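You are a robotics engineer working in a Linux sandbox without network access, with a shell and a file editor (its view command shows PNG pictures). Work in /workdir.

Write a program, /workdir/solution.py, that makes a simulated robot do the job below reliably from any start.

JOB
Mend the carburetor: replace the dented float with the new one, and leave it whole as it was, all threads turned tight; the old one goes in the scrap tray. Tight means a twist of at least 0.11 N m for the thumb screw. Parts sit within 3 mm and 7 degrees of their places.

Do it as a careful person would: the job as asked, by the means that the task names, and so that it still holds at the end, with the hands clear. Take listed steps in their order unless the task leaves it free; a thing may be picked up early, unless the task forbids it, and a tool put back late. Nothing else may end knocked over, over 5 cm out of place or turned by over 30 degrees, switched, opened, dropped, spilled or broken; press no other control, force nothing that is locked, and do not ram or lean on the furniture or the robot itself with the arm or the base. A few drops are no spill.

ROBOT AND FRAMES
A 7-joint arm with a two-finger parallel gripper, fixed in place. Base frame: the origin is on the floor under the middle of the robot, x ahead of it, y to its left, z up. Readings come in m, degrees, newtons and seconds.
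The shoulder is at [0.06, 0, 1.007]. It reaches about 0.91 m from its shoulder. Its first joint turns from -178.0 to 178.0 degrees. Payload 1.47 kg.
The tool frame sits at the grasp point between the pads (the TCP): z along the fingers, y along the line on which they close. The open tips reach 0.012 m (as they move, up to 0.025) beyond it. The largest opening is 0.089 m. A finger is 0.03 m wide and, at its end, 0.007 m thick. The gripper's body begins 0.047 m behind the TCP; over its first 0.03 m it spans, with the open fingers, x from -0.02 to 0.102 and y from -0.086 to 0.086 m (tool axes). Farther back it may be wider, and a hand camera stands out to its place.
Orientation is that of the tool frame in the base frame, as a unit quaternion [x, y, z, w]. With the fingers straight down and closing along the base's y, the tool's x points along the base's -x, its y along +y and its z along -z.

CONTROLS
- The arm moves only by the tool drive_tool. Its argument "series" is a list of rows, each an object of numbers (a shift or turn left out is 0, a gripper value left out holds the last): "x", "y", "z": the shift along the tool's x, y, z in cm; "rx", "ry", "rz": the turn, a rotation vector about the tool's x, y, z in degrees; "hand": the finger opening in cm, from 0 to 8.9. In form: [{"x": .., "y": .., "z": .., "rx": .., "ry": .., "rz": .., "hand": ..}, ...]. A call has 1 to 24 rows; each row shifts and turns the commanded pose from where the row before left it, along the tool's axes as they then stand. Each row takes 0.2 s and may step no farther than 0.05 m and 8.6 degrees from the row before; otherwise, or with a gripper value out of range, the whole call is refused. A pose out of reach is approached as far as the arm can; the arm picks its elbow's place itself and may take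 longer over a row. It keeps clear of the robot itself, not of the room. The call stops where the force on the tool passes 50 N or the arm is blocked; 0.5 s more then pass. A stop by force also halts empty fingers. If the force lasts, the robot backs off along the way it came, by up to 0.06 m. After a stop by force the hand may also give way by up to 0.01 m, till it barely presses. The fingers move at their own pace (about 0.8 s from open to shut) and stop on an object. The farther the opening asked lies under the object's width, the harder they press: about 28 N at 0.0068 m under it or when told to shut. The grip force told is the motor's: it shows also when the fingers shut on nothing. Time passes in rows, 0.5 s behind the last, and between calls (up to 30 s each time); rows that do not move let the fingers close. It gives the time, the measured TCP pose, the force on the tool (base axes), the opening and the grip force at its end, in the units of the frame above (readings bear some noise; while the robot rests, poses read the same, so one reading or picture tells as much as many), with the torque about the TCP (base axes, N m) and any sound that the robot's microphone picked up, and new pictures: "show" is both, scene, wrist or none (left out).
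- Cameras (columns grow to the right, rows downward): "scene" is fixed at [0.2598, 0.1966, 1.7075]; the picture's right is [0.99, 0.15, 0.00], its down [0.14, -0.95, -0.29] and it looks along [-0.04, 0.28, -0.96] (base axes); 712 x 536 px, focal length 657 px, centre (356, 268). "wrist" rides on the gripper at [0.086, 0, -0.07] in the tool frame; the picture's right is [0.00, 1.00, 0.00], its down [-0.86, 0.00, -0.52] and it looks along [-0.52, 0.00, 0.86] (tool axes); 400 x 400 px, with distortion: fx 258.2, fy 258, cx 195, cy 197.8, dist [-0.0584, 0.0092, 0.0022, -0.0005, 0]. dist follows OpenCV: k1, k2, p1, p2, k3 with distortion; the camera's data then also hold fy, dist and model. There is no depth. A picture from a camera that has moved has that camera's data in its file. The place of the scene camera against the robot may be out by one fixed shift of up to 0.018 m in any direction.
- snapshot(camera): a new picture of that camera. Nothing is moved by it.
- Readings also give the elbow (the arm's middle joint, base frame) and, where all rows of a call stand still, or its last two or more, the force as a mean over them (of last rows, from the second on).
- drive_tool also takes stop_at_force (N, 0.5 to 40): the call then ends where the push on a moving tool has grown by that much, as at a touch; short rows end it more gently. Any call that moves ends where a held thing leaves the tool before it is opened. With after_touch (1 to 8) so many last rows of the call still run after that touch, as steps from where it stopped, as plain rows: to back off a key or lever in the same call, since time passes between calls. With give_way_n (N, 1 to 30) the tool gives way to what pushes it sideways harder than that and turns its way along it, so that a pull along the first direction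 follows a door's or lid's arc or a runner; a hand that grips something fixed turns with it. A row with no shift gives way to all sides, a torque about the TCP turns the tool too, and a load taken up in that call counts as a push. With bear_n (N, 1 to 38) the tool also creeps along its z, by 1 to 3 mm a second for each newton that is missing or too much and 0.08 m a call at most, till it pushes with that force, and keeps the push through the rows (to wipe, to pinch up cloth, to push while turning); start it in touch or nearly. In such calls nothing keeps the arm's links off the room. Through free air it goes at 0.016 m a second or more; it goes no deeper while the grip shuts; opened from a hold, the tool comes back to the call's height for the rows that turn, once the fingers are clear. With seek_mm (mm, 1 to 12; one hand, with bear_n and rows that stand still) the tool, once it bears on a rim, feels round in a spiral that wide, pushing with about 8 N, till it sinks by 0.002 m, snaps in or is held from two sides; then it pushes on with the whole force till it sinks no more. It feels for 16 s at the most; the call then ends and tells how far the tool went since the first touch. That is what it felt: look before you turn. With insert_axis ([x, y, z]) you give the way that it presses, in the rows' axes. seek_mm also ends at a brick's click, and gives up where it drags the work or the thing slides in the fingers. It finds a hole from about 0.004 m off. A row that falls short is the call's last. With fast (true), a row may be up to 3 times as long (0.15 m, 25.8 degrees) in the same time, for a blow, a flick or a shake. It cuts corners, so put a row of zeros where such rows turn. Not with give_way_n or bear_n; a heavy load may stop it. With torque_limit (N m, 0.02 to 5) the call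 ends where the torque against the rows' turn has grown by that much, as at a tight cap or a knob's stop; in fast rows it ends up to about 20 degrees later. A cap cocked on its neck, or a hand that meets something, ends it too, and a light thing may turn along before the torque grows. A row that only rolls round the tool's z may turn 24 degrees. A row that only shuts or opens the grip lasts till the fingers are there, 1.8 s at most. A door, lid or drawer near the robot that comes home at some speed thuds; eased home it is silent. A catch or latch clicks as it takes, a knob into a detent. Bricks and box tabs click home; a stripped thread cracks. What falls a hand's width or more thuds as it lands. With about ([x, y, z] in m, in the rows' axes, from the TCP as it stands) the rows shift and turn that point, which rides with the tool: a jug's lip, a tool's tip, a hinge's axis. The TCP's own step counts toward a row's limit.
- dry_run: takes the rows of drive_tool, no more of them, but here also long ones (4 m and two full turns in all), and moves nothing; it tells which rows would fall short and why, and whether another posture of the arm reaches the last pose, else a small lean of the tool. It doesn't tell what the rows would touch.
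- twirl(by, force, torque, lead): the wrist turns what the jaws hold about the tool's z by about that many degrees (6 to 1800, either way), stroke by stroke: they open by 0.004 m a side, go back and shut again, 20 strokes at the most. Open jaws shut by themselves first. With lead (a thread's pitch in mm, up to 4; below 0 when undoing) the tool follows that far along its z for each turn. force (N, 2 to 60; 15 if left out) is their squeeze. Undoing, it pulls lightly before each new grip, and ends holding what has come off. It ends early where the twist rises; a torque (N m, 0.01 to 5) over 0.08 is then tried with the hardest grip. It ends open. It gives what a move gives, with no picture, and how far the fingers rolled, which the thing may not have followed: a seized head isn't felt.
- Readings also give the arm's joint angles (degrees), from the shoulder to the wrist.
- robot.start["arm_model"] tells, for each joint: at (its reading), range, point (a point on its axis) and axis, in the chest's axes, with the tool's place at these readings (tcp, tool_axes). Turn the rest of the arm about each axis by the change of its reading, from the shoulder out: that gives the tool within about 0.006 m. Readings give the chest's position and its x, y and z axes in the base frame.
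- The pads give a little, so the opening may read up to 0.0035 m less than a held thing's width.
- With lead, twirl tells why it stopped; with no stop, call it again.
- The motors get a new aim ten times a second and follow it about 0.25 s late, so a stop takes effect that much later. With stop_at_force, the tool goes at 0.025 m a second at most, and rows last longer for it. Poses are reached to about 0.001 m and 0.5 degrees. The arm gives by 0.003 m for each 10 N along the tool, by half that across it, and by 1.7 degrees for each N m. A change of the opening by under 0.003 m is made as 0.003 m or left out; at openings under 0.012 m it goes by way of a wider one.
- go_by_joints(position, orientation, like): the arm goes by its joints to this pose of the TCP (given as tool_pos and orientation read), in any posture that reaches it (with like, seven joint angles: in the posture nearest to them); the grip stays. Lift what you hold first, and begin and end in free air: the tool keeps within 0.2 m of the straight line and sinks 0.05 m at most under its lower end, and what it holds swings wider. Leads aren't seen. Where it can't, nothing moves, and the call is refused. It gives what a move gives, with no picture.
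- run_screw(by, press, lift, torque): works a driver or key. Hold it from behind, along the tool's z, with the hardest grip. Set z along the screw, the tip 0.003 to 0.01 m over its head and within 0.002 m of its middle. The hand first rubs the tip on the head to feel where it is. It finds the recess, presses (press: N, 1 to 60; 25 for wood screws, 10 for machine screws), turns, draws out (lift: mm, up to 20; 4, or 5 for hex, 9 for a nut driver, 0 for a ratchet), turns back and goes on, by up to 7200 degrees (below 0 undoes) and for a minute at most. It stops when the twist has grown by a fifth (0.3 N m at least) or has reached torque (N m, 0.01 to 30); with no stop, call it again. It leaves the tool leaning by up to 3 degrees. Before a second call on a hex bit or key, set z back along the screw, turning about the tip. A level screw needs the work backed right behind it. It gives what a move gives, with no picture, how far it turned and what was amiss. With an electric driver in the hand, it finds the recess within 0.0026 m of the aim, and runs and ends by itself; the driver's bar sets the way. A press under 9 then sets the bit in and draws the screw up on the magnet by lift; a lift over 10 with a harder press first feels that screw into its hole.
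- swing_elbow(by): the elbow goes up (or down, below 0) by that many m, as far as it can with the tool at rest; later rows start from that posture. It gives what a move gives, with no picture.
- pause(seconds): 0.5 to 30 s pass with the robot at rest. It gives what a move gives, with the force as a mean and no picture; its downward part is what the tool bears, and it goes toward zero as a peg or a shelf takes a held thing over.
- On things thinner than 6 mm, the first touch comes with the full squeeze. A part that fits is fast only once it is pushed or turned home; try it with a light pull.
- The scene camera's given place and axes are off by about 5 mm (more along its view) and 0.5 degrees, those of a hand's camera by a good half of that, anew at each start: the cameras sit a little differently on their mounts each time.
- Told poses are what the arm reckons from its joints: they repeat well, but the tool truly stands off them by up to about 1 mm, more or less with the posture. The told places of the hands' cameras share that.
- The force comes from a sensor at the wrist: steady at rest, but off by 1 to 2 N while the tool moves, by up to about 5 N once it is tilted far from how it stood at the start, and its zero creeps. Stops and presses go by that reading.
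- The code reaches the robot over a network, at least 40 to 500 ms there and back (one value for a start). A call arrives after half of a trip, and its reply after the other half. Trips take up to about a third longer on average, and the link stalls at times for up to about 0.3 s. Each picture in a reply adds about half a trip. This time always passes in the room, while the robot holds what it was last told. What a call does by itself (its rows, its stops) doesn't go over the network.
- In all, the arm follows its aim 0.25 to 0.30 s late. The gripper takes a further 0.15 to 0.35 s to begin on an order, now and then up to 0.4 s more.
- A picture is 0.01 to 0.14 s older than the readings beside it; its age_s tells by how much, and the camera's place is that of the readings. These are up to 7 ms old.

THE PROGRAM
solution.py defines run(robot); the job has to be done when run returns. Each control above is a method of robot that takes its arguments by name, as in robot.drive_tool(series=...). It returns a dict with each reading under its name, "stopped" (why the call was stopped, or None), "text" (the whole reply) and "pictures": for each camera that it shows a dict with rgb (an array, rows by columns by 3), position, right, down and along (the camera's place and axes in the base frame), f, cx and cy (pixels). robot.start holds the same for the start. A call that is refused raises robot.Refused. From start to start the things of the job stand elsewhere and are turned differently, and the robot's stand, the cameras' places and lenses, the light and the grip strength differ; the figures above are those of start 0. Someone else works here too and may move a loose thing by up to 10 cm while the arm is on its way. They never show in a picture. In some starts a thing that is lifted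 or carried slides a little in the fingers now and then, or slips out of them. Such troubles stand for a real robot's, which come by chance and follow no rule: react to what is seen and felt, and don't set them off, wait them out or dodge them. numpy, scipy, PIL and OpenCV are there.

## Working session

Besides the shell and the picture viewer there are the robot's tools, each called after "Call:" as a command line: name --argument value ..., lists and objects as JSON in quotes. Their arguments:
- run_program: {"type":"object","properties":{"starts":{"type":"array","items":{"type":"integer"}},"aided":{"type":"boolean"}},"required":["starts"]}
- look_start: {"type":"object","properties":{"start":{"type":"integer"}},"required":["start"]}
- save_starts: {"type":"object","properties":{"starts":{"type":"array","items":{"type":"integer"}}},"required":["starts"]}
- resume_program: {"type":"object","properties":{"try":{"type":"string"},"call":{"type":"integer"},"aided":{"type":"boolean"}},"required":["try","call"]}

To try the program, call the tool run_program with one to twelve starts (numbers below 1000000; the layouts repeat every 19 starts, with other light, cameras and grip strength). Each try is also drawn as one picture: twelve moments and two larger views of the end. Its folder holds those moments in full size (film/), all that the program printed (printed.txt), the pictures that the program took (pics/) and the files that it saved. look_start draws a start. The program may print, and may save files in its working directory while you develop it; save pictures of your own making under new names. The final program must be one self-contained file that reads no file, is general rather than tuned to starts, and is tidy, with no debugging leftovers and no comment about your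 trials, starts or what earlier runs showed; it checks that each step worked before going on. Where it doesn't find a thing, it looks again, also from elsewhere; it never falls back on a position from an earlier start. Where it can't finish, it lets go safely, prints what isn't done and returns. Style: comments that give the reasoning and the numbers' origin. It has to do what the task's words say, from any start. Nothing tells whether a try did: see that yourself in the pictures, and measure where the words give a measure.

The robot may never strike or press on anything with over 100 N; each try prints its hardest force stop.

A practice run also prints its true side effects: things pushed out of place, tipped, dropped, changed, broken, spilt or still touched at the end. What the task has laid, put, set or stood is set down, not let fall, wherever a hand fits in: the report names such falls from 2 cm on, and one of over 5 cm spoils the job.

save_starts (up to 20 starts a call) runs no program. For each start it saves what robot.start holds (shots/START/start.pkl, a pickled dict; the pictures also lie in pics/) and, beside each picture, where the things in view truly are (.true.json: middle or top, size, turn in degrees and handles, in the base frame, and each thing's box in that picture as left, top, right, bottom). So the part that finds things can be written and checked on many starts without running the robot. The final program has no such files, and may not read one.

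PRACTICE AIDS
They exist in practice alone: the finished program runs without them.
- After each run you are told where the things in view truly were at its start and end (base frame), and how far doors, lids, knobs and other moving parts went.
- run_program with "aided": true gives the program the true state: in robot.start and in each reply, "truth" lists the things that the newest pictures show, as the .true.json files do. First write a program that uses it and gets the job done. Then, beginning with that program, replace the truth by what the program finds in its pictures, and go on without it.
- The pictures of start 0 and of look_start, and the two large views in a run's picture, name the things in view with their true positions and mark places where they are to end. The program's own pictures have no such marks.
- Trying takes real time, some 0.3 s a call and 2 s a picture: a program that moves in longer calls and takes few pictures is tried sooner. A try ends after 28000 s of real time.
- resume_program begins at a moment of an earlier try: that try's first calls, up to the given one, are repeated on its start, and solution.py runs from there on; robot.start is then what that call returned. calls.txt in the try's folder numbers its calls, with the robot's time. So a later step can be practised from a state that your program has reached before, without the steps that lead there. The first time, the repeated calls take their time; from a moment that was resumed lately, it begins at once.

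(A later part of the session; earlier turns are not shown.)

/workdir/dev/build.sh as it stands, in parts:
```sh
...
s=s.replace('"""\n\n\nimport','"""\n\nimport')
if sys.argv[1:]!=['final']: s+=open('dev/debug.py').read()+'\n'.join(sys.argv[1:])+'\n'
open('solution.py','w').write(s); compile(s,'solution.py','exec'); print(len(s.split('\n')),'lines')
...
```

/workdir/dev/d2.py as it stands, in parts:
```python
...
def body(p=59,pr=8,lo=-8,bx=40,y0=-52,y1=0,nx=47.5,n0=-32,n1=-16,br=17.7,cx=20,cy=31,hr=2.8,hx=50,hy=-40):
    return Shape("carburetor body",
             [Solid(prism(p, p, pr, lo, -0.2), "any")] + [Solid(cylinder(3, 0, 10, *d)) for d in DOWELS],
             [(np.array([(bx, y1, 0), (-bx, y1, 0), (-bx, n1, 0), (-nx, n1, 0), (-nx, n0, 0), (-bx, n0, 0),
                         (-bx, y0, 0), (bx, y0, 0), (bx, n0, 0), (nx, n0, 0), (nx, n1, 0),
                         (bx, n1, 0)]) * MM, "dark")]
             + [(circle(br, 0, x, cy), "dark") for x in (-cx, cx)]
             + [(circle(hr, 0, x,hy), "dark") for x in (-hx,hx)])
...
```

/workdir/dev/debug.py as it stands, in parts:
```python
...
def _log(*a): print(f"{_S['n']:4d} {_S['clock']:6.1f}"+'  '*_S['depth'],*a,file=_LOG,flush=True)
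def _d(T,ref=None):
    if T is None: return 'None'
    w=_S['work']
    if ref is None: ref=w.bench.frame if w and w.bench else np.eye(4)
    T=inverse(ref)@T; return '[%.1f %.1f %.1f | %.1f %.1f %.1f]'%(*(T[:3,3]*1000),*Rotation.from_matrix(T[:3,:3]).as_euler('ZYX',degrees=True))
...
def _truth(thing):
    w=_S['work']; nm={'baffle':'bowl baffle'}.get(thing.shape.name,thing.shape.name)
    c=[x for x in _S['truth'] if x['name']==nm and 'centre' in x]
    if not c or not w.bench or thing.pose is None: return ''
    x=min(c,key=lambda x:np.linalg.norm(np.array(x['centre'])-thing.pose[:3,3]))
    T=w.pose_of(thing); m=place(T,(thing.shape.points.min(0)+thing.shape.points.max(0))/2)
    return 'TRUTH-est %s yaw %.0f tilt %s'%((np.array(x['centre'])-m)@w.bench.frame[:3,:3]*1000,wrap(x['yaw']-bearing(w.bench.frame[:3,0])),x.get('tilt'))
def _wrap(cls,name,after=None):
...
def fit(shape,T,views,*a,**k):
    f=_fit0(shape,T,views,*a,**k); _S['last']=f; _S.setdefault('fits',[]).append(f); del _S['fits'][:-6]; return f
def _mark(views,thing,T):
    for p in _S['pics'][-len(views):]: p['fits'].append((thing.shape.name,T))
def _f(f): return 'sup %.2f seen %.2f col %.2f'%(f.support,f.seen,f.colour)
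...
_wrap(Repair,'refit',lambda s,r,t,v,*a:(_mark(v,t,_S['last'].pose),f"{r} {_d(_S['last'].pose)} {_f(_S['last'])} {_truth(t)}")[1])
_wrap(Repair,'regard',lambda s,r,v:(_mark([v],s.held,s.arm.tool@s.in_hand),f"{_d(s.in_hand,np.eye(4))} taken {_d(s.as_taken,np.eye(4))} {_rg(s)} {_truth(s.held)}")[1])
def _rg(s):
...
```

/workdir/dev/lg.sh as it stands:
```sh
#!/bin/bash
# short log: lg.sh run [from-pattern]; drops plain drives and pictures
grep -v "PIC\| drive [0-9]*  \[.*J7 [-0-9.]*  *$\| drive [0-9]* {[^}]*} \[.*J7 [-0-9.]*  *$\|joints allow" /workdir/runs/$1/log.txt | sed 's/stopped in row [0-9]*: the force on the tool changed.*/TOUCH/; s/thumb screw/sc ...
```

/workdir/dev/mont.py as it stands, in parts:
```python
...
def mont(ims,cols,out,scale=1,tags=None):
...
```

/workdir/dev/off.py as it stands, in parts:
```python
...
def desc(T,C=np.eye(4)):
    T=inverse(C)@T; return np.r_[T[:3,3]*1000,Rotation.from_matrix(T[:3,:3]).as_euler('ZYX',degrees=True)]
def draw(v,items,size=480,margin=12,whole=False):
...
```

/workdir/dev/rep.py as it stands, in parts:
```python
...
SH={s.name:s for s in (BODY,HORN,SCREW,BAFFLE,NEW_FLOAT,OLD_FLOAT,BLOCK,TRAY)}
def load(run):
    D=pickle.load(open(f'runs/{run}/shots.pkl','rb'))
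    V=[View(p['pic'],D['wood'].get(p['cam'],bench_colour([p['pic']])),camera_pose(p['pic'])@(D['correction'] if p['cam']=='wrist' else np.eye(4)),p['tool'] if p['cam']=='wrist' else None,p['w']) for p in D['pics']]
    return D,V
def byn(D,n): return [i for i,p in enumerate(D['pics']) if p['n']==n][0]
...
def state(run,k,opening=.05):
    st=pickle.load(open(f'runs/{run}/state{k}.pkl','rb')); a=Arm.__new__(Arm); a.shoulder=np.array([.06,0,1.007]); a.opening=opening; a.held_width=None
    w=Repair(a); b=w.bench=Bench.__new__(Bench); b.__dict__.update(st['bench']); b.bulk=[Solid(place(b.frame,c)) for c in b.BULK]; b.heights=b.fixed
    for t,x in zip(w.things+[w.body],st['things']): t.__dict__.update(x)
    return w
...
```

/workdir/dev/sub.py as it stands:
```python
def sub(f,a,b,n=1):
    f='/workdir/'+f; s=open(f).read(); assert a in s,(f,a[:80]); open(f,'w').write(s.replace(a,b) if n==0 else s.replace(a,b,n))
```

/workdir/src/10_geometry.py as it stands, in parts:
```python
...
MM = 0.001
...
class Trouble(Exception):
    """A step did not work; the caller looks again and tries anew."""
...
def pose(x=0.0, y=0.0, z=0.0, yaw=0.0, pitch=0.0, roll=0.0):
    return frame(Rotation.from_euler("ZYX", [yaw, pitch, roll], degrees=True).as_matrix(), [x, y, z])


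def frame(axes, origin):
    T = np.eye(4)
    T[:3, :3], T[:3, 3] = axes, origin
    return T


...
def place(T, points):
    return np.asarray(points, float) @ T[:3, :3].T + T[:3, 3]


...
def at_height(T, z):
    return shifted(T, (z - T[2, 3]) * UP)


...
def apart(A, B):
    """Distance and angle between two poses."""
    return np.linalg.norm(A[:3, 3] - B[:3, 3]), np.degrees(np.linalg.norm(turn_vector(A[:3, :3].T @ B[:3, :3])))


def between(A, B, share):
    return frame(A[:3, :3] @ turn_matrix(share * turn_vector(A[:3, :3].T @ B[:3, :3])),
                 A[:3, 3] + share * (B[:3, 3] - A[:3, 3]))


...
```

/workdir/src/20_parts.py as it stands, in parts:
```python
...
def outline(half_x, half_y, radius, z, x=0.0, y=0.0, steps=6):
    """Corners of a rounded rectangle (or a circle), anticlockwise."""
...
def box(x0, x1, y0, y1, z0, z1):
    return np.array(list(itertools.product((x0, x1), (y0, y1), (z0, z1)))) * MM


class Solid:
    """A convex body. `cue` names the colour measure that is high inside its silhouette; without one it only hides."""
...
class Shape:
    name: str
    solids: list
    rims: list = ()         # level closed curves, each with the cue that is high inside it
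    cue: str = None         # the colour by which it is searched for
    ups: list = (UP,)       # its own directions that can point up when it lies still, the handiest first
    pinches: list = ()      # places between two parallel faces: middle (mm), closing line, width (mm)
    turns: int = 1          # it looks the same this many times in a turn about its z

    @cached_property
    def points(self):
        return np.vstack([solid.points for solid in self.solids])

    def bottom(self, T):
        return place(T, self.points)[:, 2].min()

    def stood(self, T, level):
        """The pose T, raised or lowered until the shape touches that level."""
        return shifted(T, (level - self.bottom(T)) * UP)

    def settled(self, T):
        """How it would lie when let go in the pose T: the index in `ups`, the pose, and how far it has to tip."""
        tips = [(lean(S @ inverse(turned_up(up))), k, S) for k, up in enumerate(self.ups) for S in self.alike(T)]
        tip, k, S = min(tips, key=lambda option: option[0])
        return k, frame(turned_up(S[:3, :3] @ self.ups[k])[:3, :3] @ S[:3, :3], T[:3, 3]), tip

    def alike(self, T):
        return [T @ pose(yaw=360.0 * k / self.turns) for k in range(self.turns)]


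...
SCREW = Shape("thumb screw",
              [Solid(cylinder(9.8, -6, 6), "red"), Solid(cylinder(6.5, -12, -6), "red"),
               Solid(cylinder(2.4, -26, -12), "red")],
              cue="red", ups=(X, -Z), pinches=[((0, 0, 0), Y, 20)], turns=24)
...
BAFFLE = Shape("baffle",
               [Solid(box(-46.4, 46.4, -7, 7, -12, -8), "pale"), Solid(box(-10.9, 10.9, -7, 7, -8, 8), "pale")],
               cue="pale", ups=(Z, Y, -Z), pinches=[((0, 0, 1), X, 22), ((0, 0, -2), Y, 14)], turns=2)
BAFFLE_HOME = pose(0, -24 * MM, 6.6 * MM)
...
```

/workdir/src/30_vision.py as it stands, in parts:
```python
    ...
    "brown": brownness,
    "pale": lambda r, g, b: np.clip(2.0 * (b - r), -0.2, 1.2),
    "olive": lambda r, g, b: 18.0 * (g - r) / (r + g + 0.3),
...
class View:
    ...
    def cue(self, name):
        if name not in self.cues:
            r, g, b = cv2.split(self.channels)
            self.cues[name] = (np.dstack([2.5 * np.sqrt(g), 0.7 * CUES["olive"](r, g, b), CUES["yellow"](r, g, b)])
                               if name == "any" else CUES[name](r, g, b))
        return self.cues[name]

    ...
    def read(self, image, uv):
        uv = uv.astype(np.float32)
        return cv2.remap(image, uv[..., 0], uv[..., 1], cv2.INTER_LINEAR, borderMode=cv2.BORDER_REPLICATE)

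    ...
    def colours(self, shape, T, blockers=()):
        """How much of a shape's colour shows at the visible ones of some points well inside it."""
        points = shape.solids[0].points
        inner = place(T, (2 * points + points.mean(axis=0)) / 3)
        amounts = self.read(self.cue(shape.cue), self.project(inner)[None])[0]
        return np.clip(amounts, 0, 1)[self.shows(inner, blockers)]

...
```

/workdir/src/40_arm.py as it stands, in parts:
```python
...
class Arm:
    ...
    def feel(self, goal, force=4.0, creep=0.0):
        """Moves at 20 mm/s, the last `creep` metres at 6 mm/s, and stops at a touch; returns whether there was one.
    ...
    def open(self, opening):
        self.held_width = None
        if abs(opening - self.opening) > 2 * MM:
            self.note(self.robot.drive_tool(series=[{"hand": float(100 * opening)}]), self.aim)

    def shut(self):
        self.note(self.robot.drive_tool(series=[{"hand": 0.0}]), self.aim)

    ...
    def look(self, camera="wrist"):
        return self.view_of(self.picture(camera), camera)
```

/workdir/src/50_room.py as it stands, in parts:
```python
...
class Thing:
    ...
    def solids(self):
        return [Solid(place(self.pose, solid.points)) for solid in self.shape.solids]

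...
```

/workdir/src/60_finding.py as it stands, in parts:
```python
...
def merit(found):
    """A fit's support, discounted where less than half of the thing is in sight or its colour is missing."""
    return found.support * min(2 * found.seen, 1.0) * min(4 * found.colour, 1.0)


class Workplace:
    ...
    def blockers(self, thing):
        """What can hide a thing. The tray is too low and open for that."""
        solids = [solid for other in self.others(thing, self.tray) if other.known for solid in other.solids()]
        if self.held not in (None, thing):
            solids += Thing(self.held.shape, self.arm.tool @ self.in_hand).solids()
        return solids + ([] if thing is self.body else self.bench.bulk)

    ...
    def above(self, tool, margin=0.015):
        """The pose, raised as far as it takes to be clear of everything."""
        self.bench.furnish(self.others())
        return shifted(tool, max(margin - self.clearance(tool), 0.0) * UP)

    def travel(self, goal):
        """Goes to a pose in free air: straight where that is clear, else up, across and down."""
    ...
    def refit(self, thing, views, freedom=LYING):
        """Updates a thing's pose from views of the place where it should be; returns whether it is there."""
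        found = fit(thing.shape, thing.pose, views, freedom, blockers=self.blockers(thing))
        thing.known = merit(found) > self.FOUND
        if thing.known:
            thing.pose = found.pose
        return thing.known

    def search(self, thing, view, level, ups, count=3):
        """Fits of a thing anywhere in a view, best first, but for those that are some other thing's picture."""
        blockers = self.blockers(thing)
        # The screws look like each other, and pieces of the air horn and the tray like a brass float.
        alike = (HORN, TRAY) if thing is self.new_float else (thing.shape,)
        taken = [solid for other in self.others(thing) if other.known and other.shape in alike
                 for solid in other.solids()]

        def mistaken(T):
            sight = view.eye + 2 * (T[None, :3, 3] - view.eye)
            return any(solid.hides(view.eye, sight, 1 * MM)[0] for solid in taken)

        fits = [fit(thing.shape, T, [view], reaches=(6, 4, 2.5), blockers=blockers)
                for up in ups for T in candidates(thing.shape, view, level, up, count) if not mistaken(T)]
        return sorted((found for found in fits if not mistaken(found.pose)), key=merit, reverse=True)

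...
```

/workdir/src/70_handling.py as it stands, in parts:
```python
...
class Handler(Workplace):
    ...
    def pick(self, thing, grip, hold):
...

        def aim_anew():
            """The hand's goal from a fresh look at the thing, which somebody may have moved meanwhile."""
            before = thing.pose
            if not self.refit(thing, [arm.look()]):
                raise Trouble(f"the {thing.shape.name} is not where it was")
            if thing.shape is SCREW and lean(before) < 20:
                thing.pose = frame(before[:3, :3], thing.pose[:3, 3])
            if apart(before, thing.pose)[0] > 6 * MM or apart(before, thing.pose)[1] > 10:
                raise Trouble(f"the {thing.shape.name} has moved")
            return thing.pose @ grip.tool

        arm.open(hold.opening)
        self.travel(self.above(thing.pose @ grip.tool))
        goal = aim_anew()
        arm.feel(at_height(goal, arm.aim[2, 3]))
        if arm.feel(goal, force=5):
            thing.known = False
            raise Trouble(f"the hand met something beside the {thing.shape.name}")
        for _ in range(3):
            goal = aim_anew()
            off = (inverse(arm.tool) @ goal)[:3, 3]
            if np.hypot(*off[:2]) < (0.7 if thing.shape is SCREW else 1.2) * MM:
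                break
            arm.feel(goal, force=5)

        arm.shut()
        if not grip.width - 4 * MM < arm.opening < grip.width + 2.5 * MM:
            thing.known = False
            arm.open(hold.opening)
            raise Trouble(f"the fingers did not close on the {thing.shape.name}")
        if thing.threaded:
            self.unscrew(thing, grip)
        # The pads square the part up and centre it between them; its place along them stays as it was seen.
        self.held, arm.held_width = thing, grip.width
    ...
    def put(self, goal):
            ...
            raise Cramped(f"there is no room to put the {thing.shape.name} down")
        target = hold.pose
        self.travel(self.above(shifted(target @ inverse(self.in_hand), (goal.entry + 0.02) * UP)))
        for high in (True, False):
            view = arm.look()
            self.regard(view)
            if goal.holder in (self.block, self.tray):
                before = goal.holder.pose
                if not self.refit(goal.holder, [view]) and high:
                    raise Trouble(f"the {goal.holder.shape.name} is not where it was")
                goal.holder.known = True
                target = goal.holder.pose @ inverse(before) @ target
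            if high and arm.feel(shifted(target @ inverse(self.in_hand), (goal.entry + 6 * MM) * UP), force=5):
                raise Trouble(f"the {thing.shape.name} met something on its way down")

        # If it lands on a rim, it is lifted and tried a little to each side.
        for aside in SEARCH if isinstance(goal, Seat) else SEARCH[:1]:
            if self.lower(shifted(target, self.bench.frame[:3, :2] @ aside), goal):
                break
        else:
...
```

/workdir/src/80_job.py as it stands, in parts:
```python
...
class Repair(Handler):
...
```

```bash
cd /workdir; W=200 dev/lg.sh 012_start1 | sed -n '1,130p' | grep -v " drive [0-9]* \(\[\|{\).*[0-9] *$" | head -100
```

```text
 0 0 #### STEP 0 find the carburetor
 0 0 > survey 
 2 5.3 go_by 0 [480.7 -72.6 1136.2 | -9.7 -20 180] F [0.2, 0.2, 0.1] w 0.0888 J7 10.5 
 21 26.1 = search scrap tray [-188.3 97 -115 | 179 0 0]0.57 [-14.5 300.4 -115 | -122.9 -0 0]0.06 cpu 0.7
 21 26.1 = search screw block [170.3 94.3 -115 | 179.9 0 0]1.00 [144.2 274.5 -115 | 165.1 0 0]0.58 
 21 26.1 = search new float [151 31.9 -104.7 | -89 -0 0]0.74 [148.1 32.7 -104.7 | -104.6 -0 0]0.53 cpu 1.2
 21 26.1 cal [-2.9 0.7 8 | -0.1 0.3 -0.3] C [465.8 -70.9 834.2 | -89.9 0 0] [('scrap tray', '[-188.3 97 -115 | 179 0 0]'), ('screw block', '[170.3 94.3 -115 | 179.9 0 0]'), ('new float', '[151 31.9 -1
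 21 26.1 #### STEP 1 take out the first screw
 21 26.1 > locate screw block
 23 34.9 = search screw block [170 93.8 -115 | 180 0 0]1.00 [191.3 -86.5 -115 | 89 0 -0]0.16 cpu 0.6
 27 43.1 = search screw block [170 93.8 -115 | 180 0 0]1.00 [191.3 -86.5 -115 | 89 0 -0]0.16 cpu 0.6
 27 43.1 = recognise screw block [170.2 93.7 -115 | 179.9 0 0] sup 1.00 seen 1.00 col 1.00 cpu 0.9
 27 43.1 > bring screw Seat
 27 43.1 = plan screw Seat grip [-0 0 17.1 | 180 0 180] cost 0+2 tool [50 -40 35.1 | 30 0 180] open 0.032 -> Seat 
 27 43.1 > pick screw
 32 49.6 = refit screw True [50 -39.9 18 | -150.4 0 0] sup 0.84 seen 0.86 col 0.96 T [-1.1 0. 0.8] yaw -0 tilt 0 
 35 52.8 = refit screw True [49.7 -40.2 18 | -145.3 -0 -0] sup 0.91 seen 0.76 col 0.99 T [-0.7 0.2 0.8] yaw -0 tilt 0 
 37 53.7 = refit screw True [49.6 -40.2 18 | -143.8 -0 -0] sup 0.91 seen 0.76 col 0.99 T [-0.7 0.2 0.8] yaw -0 tilt 0 
 39 54.6 = refit screw True [50 -40 18 | -143.1 -0 -0] sup 0.89 seen 0.76 col 0.99 T [-1. 0.1 0.8] yaw -0 tilt 0 
 41 57 > unscrew screw
 42 123.5 twirl 0 {'by': -1800, 'force': 30, 'lead': -1} [48.7 -40.3 37.5 | -129.7 0.9 -179.9] F [0.3, 0, 0.6] w 0.0293 J7 -155.5 {'ft_torque': [0.01, 0.04, 0], 'grip_force': 0.1, 'fingers rolled': -9
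 43 185.8 twirl 0 {'by': -1800, 'force': 30, 'lead': -1} [49.2 -40.3 38.9 | -129.6 0.9 179.5] F [0, -0.1, 0.4] w 0.0293 J7 -155.4 {'ft_torque': [0.02, 0.01, 0], 'grip_force': 0, 'fingers rolled': -720
 44 230.6 twirl 0 {'by': -1800, 'force': 30, 'lead': -1} [49 -40.7 44.2 | -129.7 0.4 179.5] F [0.2, -0.4, -0.1] w 0.0199 J7 -155.1 it has come off its thread and is still held {'ft_torque': [0.07, 0.0
 45 232 > put Seat
 49 239.3 = regard [-1.1 0 17.1 | 180 0 180] taken [-1.1 0 17.1 | 180 0 180] (0.97 [-0.1 0.5 -0.8] -0) (0.91 [-0. 0.5 -0.7] -0.9) T [-242.7 -133.3 56.4] yaw -0 tilt 0 
 49 239.3 = refit screw block True [170.2 93.5 -115 | -179.9 0 0] sup 0.98 seen 0.84 col 1.00 T [-1. 0.3 0.9] yaw -0 tilt 0 
 51 241.5 = regard [-1.1 0 17.1 | 180 0 180] taken [-1.1 0 17.1 | 180 0 180] (0.86 [-0. 0.5 -0.7] -0) (0.83 [-0. 0.5 -0.7] 0.8) T [-242.6 -134.2 83.4] yaw -0 tilt 0 
 51 241.5 = refit screw block True [170.2 93.5 -115 | 180 0 0] sup 0.96 seen 0.60 col 1.00 T [-0.9 0.3 0.9] yaw -0 tilt 0 
 53 245.4 drive 21 {'stop_at_force': 3} [192.7 94.8 -57.7 | 60 -0.1 179.8] F [-0.3, 0.1, 0.5] w 0.0199 J7 -11.8 TOUCH
 54 245.4 = regard [-1.1 0 17.1 | 180 0 180] taken [-1.1 0 17.1 | 180 0 180] (0.86 [-0. 0.4 -0.9] -0) (0.85 [-0. 0.4 -0.8] -1.2) T [-243.3 -133.5 93.6] yaw -0 tilt 0 
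 55 246.6 = lower Seat False gap 17.3 target [192.2 93.5 -85 | -120 -0 0] 
 57 249.7 drive 18 {'stop_at_force': 3} [192.9 95.4 -57.7 | 60 0.1 -179.8] F [0, -0.3, 0.3] w 0.0199 J7 -12.2 TOUCH
 58 249.7 = regard [-1.1 0 17.1 | 180 0 180] taken [-1.1 0 17.1 | 180 0 180] (0.86 [-0. 0.5 -0.5] -0) (0.85 [-0. 0.4 -0.4] -0.9) T [-243.3 -134.2 93.6] yaw -0 tilt 0 
 59 250.9 = lower Seat False gap 17 target [192.2 94.5 -85 | -120 -0 0] 
 61 256 drive 18 {'stop_at_force': 3} [193 93.8 -69.3 | 60 0.1 -179.8] F [0.3, -0.7, 0.7] w 0.0199 J7 -12.7 TOUCH
 61 256 = lower Seat True gap -1.4 target [192.2 92.5 -85 | -120 -0 0] 
 63 259.2 > check screw Seat
 67 266 = refit screw block True [170.7 93.9 -115 | -180 0 0] sup 0.95 seen 0.91 col 1.00 T [-1.5 -0. 0.9] yaw -0 tilt 0 
 67 266 = refit screw True [193.3 93.4 -85.6 | -113.5 -0 0] sup 0.61 seen 1.00 col 0.99 T [-1.1 0.3 1.4] yaw -149 tilt 0 
 67 266 #### STEP 2 take out the second screw
 67 266 > bring screw Seat
 67 266 = plan screw Seat grip [0 0 17.1 | 0 0 180] cost 0+1 tool [-50 -40 35.1 | 60 0 180] open 0.032 -> Seat 
 67 266 > pick screw
 71 271.2 = refit screw True [-49.8 -39.3 18 | 59.2 -0 -0] sup 0.87 seen 0.86 col 0.93 T [-1.3 -0.4 0.8] yaw -0 tilt 0 
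 74 274.3 = refit screw True [-50.4 -39.9 18 | 55.6 -0 -0] sup 0.96 seen 0.78 col 0.95 T [-0.7 0.2 0.8] yaw -0 tilt 0 
 76 275.3 = refit screw True [-50 -39.7 18 | 43.8 -0 -0] sup 0.93 seen 0.78 col 0.95 T [-1. -0. 0.8] yaw -0 tilt 0 
 78 276.2 = refit screw True [-50.3 -39.7 18 | 43.5 -0 -0] sup 0.89 seen 0.78 col 0.94 T [-0.8 -0. 0.8] yaw -0 tilt 0 
 80 278.5 > unscrew screw
 81 351.5 twirl 0 {'by': -1800, 'force': 30, 'lead': -1} [-51.1 -39.9 37.6 | -109.9 -0.2 -179.7] F [-0.1, -0.4, 0.4] w 0.0293 J7 -159.1 {'ft_torque': [0.05, 0, 0], 'grip_force': 0, 'fingers rolled': -
 82 427.4 twirl 0 {'by': -1800, 'force': 30, 'lead': -1} [-51.1 -39.2 40.1 | -110 0.6 -179.6] F [0, -0.4, 0.4] w 0.0293 J7 -158.3 {'ft_torque': [0.07, 0, 0], 'grip_force': 0, 'fingers rolled': -900, '
 83 458.3 twirl 0 {'by': -1800, 'force': 30, 'lead': -1} [-51 -40 44.9 | -110 0.6 -180] F [0.1, -0.4, 0.4] w 0.0199 J7 -158.3 it has come off its thread and is still held {'ft_torque': [0.05, 0.02, 0]
 84 459.7 > put Seat
 89 469 = regard [-0.4 0 17.1 | 0 0 180] taken [-0.4 0 17.1 | 0 0 180] (0.94 [-0. 0.6 0.2] -0) (0.94 [-0. 0.6 0.2] -0.3) T [0.3 1.2 1.6] yaw 166 tilt 1 
 89 469 = refit screw block True [170.6 93.8 -115 | 180 0 0] sup 0.98 seen 0.85 col 1.00 T [-1.4 0. 0.9] yaw -0 tilt 0 
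 91 471.4 = regard [-0.4 0 17.1 | 0 0 180] taken [-0.4 0 17.1 | 0 0 180] (0.86 [-0. 0.4 0.4] 0) (0.90 [-0. 0.5 0.1] 4.1) T [0.2 1. 2. ] yaw 165 tilt 0 
 91 471.4 = refit screw block True [170.4 93.9 -115 | 179.9 0 0] sup 0.88 seen 0.61 col 0.98 T [-1.2 -0. 0.9] yaw -0 tilt 0 
 93 475.2 drive 20 {'stop_at_force': 3} [148.4 94.6 -57.2 | 44.7 0.1 179.8] F [0.1, -0.3, 0.7] w 0.0199 J7 10.3 TOUCH
 94 475.2 = regard [-0.4 0 17.1 | 0 0 180] taken [-0.4 0 17.1 | 0 0 180] (1.00 [-0. 0.4 0.5] 0) (0.96 [-0. 0.4 0.5] -0.2) T [0.2 0.7 2.1] yaw 165 tilt 0 
 95 476.4 = lower Seat False gap 17.5 target [148.4 93.9 -85 | 44.9 0 -0] 
 97 479.2 drive 18 {'stop_at_force': 3} [149.1 94.8 -56.5 | 45.2 -0.3 -179.9] F [0.3, -0.6, 0.6] w 0.0199 J7 9.6 TOUCH
 98 479.2 = regard [-0.4 0 17.1 | 0 0 180] taken [-0.4 0 17.1 | 0 0 180] (0.93 [-0. 0.3 0.2] 0) (0.96 [-0.1 0.4 0.2] 0.3) T [0.4 0.2 2.4] yaw 166 tilt 1 
 99 480.4 = lower Seat False gap 16.4 target [148.4 94.9 -85 | 44.9 0 -0] 
 101 485.4 drive 18 {'stop_at_force': 3} [148.6 93.7 -68.8 | 44.7 0.4 -179.8] F [-0.4, -0.8, 1.4] w 0.0199 J7 9.4 TOUCH
 101 485.4 = lower Seat True gap -0.9 target [148.4 92.9 -85 | 44.9 0 -0] 
 103 488.4 > check screw Seat
 107 494.8 = refit screw block True [170.3 94 -115 | -179.8 0 0] sup 0.98 seen 0.73 col 1.00 T [-1.1 -0.1 0.9] yaw -0 tilt 0 
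 107 494.8 = refit screw True [149.3 93.7 -85.2 | 38.8 0 -0] sup 0.61 seen 1.00 col 0.99 T [-1. 0.2 1.1] yaw 165 tilt 0 
 107 494.8 #### STEP 3 lift off the air horn
 107 494.8 > bring air horn Parking
 107 494.8 = plan air horn Parking grip [0 31 39.6 | 0 0 180] cost 0+4 tool [0 31 39.6 | 0 0 180] open 0.06 -> Parking 
 107 494.8 > pick air horn
 111 502.1 = refit air horn True [-0.7 0.1 0 | 0.1 0 -0] sup 0.94 seen 0.92 col 0.79 T [-0.2 0.1 1.5] yaw -0 tilt 0 
 114 505.5 = refit air horn True [-0.9 0.1 0 | 0.1 0 0] sup 0.76 seen 0.88 col 0.77 T [0. 0.1 1.5] yaw -0 tilt 0 
 116 508.8 > put Parking
 120 513.9 = regard [0.2 31 39.5 | 0 0 180] taken [0.2 31 39.5 | 0 0 180] (0.81 [ 0.2 0.1 -0.3] -0) (0.81 [-0.4 0.1 -0.1] -0.4) T [-0.2 0.1 1.5] yaw -0 tilt 1 
 122 517.3 = regard [0.2 31 39.5 | 0 0 180] taken [0.2 31 39.5 | 0 0 180] (0.89 [ 0.3 0.3 -0.6] -0) (0.79 [-0.3 0.3 -0.4] -0.3) T [0. 0.4 1.9] yaw -0 tilt 1 
 124 520.7 drive 9 {'stop_at_force': 3} [244.9 -63 -75.6 | 0 0.2 179.8] F [0, -0.6, -2.8] w 0.048 J7 40 TOUCH
 124 520.7 = lower Parking True gap -0.1 target [245 -95 -115 | 0 0 0] 
 126 524.1 > check air horn Parking
 130 529.9 = refit air horn True [246.1 -94.1 -115.3 | 0.2 -0 0] sup 0.97 seen 0.98 col 0.80 T [-1.3 0.8 1.7] yaw -0 tilt 0 
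 130 529.9 #### STEP 4 lift out the baffle
 136 538.3 = refit carburetor body True [0 0.1 -0.2 | 0.1 0 0] sup 0.92 seen 0.95 col 0.56 
 136 538.3 = refit baffle True [0.1 -24.2 6.4 | -0.1 0 0] sup 0.82 seen 1.00 col 0.99 T [-1. 0.4 1.4] yaw -0 tilt 0 
 136 538.3 > bring baffle Parking
 136 538.3 = plan baffle Parking grip [0 0 18.1 | 90 0 180] cost 0+1 tool [0.1 -24.2 24.5 | 89.9 -0 -180] open 0.034 -> Parking 
 136 538.3 > pick baffle
 139 542.7 = refit baffle True [0.1 -27.3 6.4 | -0 0 0] sup 0.55 seen 0.88 col 0.90 T [-1.1 3.5 1.4] yaw -0 tilt 0 
 142 545.8 = refit baffle False [-0 -24.6 6.4 | -4.4 0 0] sup 0.54 seen 0.70 col 0.03 T [-1.1 3.5 1.4] yaw -0 tilt 0 
 142 545.8 !! pick baffle Trouble the baffle is not where it was
 142 545.8 > recover baffle
 143 547.8 > locate baffle
 145 549.4 = search baffle [0.1 -24.3 6.4 | 180 0 0]1.00 [0 -29.4 1.4 | 0.2 -0 90]0.46 cpu 1.9
 149 558.9 = search baffle [0.1 -24.3 6.4 | 180 0 0]1.00 [58 -24.3 6.4 | 179.9 0 0]0.38 cpu 0.6
 149 558.9 = search baffle [0.2 -29.3 4.4 | 0.2 -0 90]0.46 [-119.6 131 4.4 | -12.6 -0 90]0.41 cpu 1.3
 149 558.9 = search baffle [-2.8 -23.2 2.4 | -179.7 0 -180]0.64 [52.8 -21.4 2.4 | -177 0 -180]0.36 cpu 0.6
 149 558.9 = recognise baffle [0.2 -24.3 8 | 180 0 0] sup 0.94 seen 1.00 col 1.00 cpu 3
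 149 558.9 = plan baffle Parking grip [0 0 18.1 | 90 0 180] cost 0+1 tool [0.2 -24.3 26.1 | 90 0 180] open 0.034 -> Parking 
 149 558.9 > pick baffle
 151 565 = refit baffle True [0.1 -23.4 8 | -0.1 -0 -0] sup 0.75 seen 1.00 col 0.84 T [-1.1 -0.4 -0.2] yaw -0 tilt 0 
 154 568.3 = refit baffle False [-0.5 -23.1 8 | -0.4 -0 -0] sup 0.65 seen 0.68 col 0.00 T [-1.1 -0.4 -0.2] yaw -0 tilt 0 
```

```bash
cd /workdir; python3 - <<'E'
exec(open('dev/rep.py').read().split("if __name__")[0])
D,V=load('012_start1')
print(D['pics'][byn(D,139)]['truth'])
ims=[]
for n in (134,139,142,151,154):
    i=byn(D,n); v=V[i]
    ims+=[draw(v,[(SH[a],T) for a,T in D['pics'][i]['fits']],size=400)]
for n in (134,139,142,151,154):
    v=V[byn(D,n)]; ims+=[np.dstack([np.clip(60+190*v.cue('pale'),0,255).astype(np.uint8)]*3)]
mont(ims,5,'v/m.png',0.9)
E
grep "^  4[01] \|^  79 \|^  80 " runs/012_start1/log.txt | cut -c1-170
```

```text
[{'name': 'new float', 'centre': [0.496, -0.225, 0.73], 'size': [0.042, 0.041, 0.021], 'yaw': 178.0, 'tilt': 0, 'foot_top_z': [0.72, 0.741]}, {'name': 'bowl baffle', 'centre': [0.442, -0.07, 0.84], 'size': [0.093, 0.014, 0.021], 'yaw': -90.0, 'tilt': 0, 'foot_top_z': [0.83, 0.851]}, {'name': 'air horn', 'centre': [0.373, -0.316, 0.739], 'size': [0.12, 0.12, 0.038], 'yaw': -90.0, 'tilt': 0, 'foot_top_z': [0.72, 0.758]}, {'name': 'thumb screw', 'centre': [0.56, -0.219, 0.74], 'size': [0.02, 0.02, 0.033], 'yaw': 75.0, 'tilt': 0, 'foot_top_z': [0.724, 0.757]}, {'name': 'thumb screw', 'centre': [0.56, -0.263, 0.74], 'size': [0.02, 0.02, 0.033], 'yaw': 121.0, 'tilt': 0, 'foot_top_z': [0.724, 0.757]}, {'name': 'dented float', 'centre': [0.439, -0.07, 0.816], 'size': [0.042, 0.041, 0.021], 'yaw': -90.0, 'tilt': 0, 'foot_top_z': [0.806, 0.827]}, {'name': 'scrap', 'top': [0.563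, 0.122, 0.724], 'size': [0.124, 0.094], 'yaw': -90.0}, {'name': 'screw block', 'centre': [0.56, -0.24, 0.729], 'size': [0.08, 0.04, 0.018], 'yaw': -90.0, 'tilt': 0, 'foot_top_z': [0.72, 0.738]}, {'name': 'scrap tray', 'centre': [0.563, 0.122, 0.734], 'size': [0.13, 0.1, 0.028], 'yaw': -90.0, 'tilt': 0, 'foot_top_z': [0.72, 0.748]}, {'name': 'leaflet', 'centre': [0.765, -0.072, 0.853], 'size': [0.42, 0.193, 0.265], 'yaw': -87.0, 'tilt': 0, 'foot_top_z': [0.72, 0.985]}, {'name': 'coil lead', 'centre': [0.492, -0.474, 0.816], 'corners': [[0.392, -0.445, 0.728], [0.481, -0.541, 0.897], [0.526, -0.466, 0.82], [0.392, -0.445, 0.728]], 'top_z': 0.927}, {'name': 'lead boot', 'centre': [0.368, -0.445, 0.729], 'size': [0.018, 0.018, 0.052], 'yaw': -91.0, 'tilt': 92, 'foot_top_z': [0.716, 0.742]}]
  40   55.5     drive 1 {'stop_at_force': 5} [49.4 -39.7 35.0 | 29.9 0.1 -179.9] F [0.1, 0.0, 0.6] w 0.0324 J7 39.3  
  41   57.0     drive 1  [50.2 -39.5 35.2 | 29.9 0.1 -179.8] F [3.6, -0.2, 0.7] w 0.0199 J7 39.2  
  41   57.0     > unscrew thumb screw
  79  277.1     drive 1 {'stop_at_force': 5} [-50.6 -40.0 35.4 | 60.2 -0.1 179.9] F [0.4, -0.4, 0.6] w 0.0324 J7 26.0  
  80  278.5     drive 1  [-51.0 -39.7 35.4 | 60.3 -0.1 -180.0] F [0.4, 1.2, 0.6] w 0.0199 J7 25.9  
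  80  278.5     > unscrew thumb screw
```

View /workdir/v/m.png

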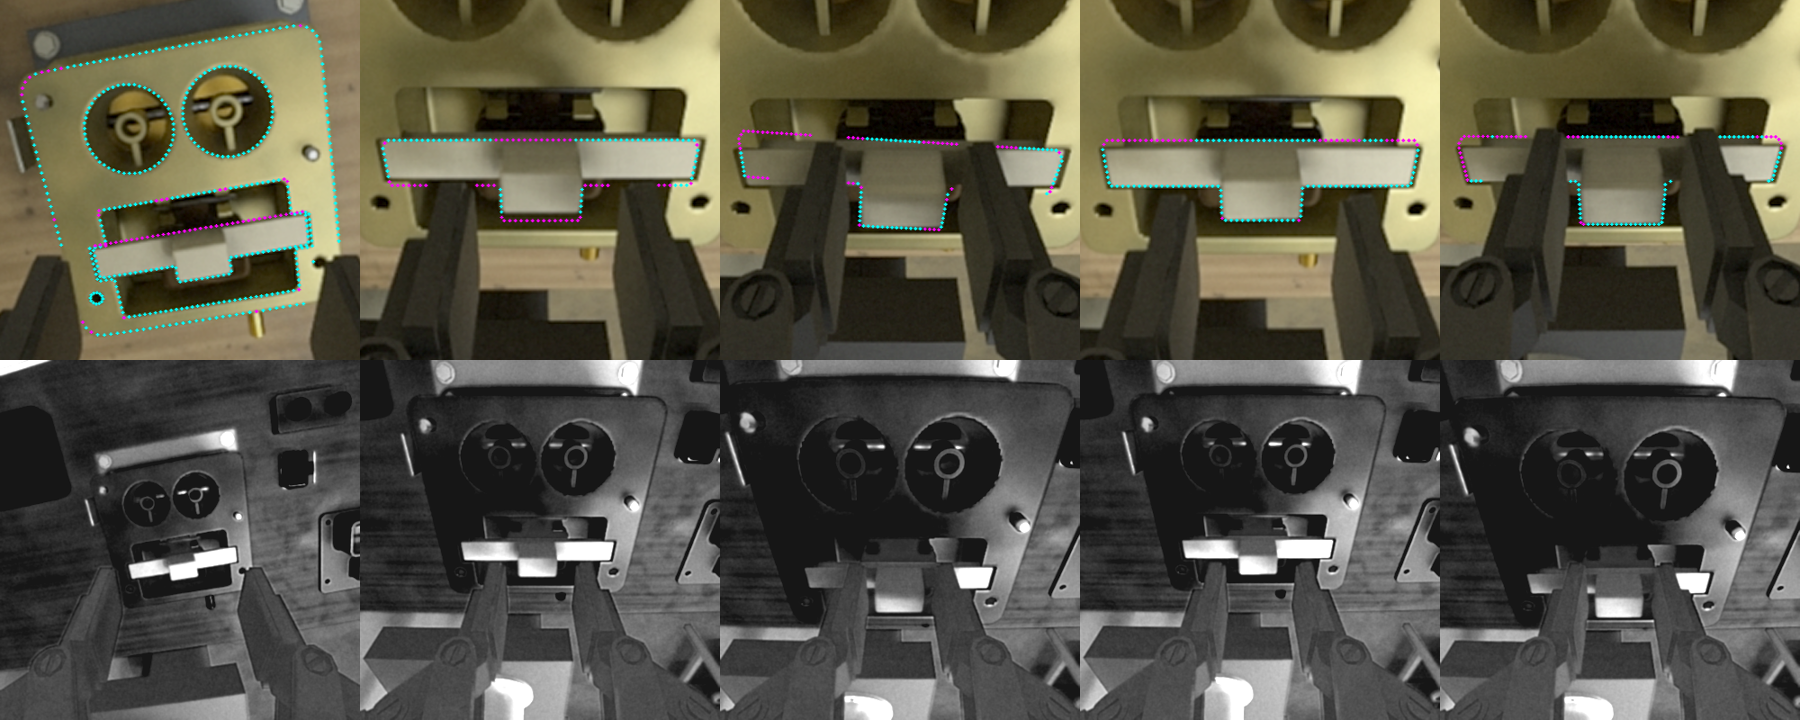

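```bash
cd /workdir; python3 - <<'E'
exec(open('dev/sub.py').read())
f='src/20_parts.py'
sub(f,'''               [Solid(box(-46.4, 46.4, -7, 7, -12, -8), "pale"), Solid(box(-10.9, 10.9, -7, 7, -8, 8), "pale")],
''','''               [Solid(box(-46.4, 46.4, -7, 7, -12, -8), "any"), Solid(box(-10.9, 10.9, -7, 7, -8, 8), "any")],
               [(outline(46.4, 7, 0.2, -8), "pale"), (outline(10.9, 7, 0.2, 8), "pale")],
''')
sub(f,'''    def bottom(self, T):''','''    @cached_property
    def inner(self):
        """Points well inside its two main bodies, where its colour is sampled."""
        return np.vstack([share * solid.points + (1 - share) * solid.points.mean(axis=0)
                          for solid in self.solids[:2] for share in (0.4, 0.8)])

    def bottom(self, T):''')
f='src/30_vision.py'
sub(f,'''        points = shape.solids[0].points
        inner = place(T, (2 * points + points.mean(axis=0)) / 3)
''','''        inner = place(T, shape.inner)
''')
sub(f,'''"pale": lambda r, g, b: np.clip(2.0 * (b - r), -0.2, 1.2),''','''"pale": lambda r, g, b: np.clip(6.0 * (b - r) / (b + r + 0.5), -0.2, 1.2),''')
f='src/60_finding.py'
sub(f,'''    def search(self, thing, view''','''    def confirm(self, thing, view):
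        """Makes sure from one close view that nobody has moved a thing.

        This view shares the arm's error in this posture, but is surer of nothing else than the earlier views from
        several sides were; so the pose is moved halfway."""
        found = fit(thing.shape, thing.pose, [view], reaches=(5, 4, 3, 2.5), blockers=self.blockers(thing))
        if merit(found) < 0.3 or apart(found.pose, thing.pose)[0] > 4 * MM:
            thing.known = False
            raise Trouble(f"the {thing.shape.name} is not where it was")
        if merit(found) > 0.6:
            halfway = between(thing.pose, found.pose, 0.5)
            thing.pose = frame(thing.pose[:3, :3], halfway[:3, 3]) if thing.shape.round(thing.pose) else halfway

    def search(self, thing, view''')
sub(f,"thing.shape.round(thing.pose)","thing.shape is SCREW")
f='src/70_handling.py'
s=open('/workdir/'+f).read()
a=s.index("        def aim_anew():"); b=s.index("        arm.shut()")
s=s[:a]+'''        arm.open(hold.opening)
        self.travel(self.above(thing.pose @ grip.tool))
        self.confirm(thing, arm.look())
        goal = thing.pose @ grip.tool
        arm.feel(at_height(goal, arm.aim[2, 3]))
        if arm.feel(goal, force=5):
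            thing.known = False
            raise Trouble(f"the hand met something beside the {thing.shape.name}")
        self.confirm(thing, arm.look())
        if apart(arm.tool, thing.pose @ grip.tool)[0] > 1 * MM:
            arm.feel(thing.pose @ grip.tool, force=5)

'''+s[b:]
open('/workdir/'+f,'w').write(s)
sub(f,'''                if not self.refit(goal.holder, [view]) and high:
                    raise Trouble(f"the {goal.holder.shape.name} is not where it was")
                goal.holder.known = True
''','''                self.confirm(goal.holder, view)
''')
f='dev/debug.py'
sub(f,"_wrap(Repair,'regard'","""def _conf(s,t,v,f=Repair.confirm):
    b=t.pose
    try: f(s,t,v)
    finally:
        F=_S['last']; _mark([v],t,F.pose); _log('= confirm',t.shape.name,t.known,_d(b),'d',(F.pose-b)[:3,3]@s.bench.frame[:3,:3]*1000,'%.1f'%apart(b,F.pose)[1],_f(F),_truth(t))
Repair.confirm=_conf
_wrap(Repair,'regard'""")
E
cat > dev/t10.py <<'E'
exec(open('dev/rep.py').read().split("if __name__")[0])
D,V=load('012_start1'); w=state('012_start1',4); T=w.body.pose@BAFFLE_HOME
for n in (132,134,136,139,142,145,147,149,151,154):
    v=V[byn(D,n)]
    o=[fit(BAFFLE,T@pose(0,dy*MM),[v],blockers=w.bench.bulk,reaches=(5,4,3,2.5)) for dy in (-1.5,0,1.5)]
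    print(n,*['%.2f/%.2f'%(F.support,F.colour)+str(desc(F.pose,D['C'])[[0,1,3]].round(1)) for F in o])
E
python3 dev/t10.py; dev/build.sh "RESUME='/workdir/runs/012_start1/state4.pkl'"
```

```text
132 0.91/0.94[  0.1 -24.    0.1] 0.91/0.94[  0.1 -24.    0.1] 0.91/0.94[  0.1 -24.    0.1]
134 0.85/0.83[ -0.1 -24.4  -0.1] 0.85/0.83[ -0.1 -24.4  -0.1] 0.85/0.83[ -0.1 -24.4  -0.1]
136 0.90/0.85[  0.1 -24.1  -0.1] 0.90/0.85[  0.1 -24.1  -0.1] 0.90/0.85[  0.1 -24.1  -0.1]
139 0.89/0.67[  0.1 -24.5  -0. ] 0.89/0.67[  0.1 -24.4  -0. ] 0.89/0.67[  0.1 -24.5  -0. ]
142 0.75/0.38[ -0.  -24.2  -0. ] 0.75/0.38[ -0.  -24.2  -0. ] 0.75/0.38[ -0.  -24.2  -0. ]
145 0.94/0.97[  0.1 -24.2   0. ] 0.93/0.97[  0.1 -24.2   0. ] 0.93/0.97[  0.1 -24.2   0. ]
147 0.91/0.91[  0.3 -24.9  -0. ] 0.91/0.91[  0.3 -24.9  -0. ] 0.91/0.91[  0.3 -24.9  -0. ]
149 0.93/0.97[ -0.2 -24.3  -0. ] 0.93/0.97[ -0.1 -24.3  -0. ] 0.93/0.97[ -0.2 -24.3  -0. ]
151 0.81/0.70[  0.1 -24.6  -0. ] 0.81/0.70[  0.1 -24.6  -0.1] 0.81/0.70[  0.1 -24.6  -0. ]
154 0.78/0.43[ -0.3 -24.5   0.2] 0.78/0.43[ -0.3 -24.5   0.2] 0.78/0.43[ -0.3 -24.5   0.2]
1680 lines
```

Call:
resume_program --try "012_start1" --call 130 --aided true

```text
start 1: the program ran to its end; ended at 1198 s after 235 calls; force stops 0; side effects: none; picture: runs/013_start1/film.png
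truly, at the start (base frame, m): new float middle [0.496, -0.225, 0.73], turned 178.0 degrees; air horn middle [0.466, -0.07, 0.854], turned -90.0 degrees; thumb screw middle [0.426, -0.02, 0.843], turned -90.0 degrees; thumb screw middle [0.426, -0.12, 0.843], turned -90.0 degrees; scrap top [0.563, 0.122, 0.724], turned -90.0 degrees; screw block middle [0.56, -0.24, 0.729], turned -90.0 degrees; scrap tray middle [0.563, 0.122, 0.734], turned -90.0 degrees; leaflet middle [0.765, -0.072, 0.853], turned -87.0 degrees
truly, at the end (base frame, m): air horn middle [0.466, -0.07, 0.854], turned -90.0 degrees; thumb screw middle [0.426, -0.02, 0.843], turned 93.0 degrees; thumb screw middle [0.426, -0.12, 0.843], turned 110.0 degrees; dented float middle [0.571, 0.122, 0.734], turned -59.0 degrees; scrap top [0.563, 0.122, 0.724], turned -90.0 degrees; scrap tray middle [0.563, 0.122, 0.734], turned -90.0 degrees; screw block middle [0.56, -0.241, 0.729], turned -90.0 degrees; leaflet middle [0.765, -0.072, 0.853], turned -87.0 degrees
```

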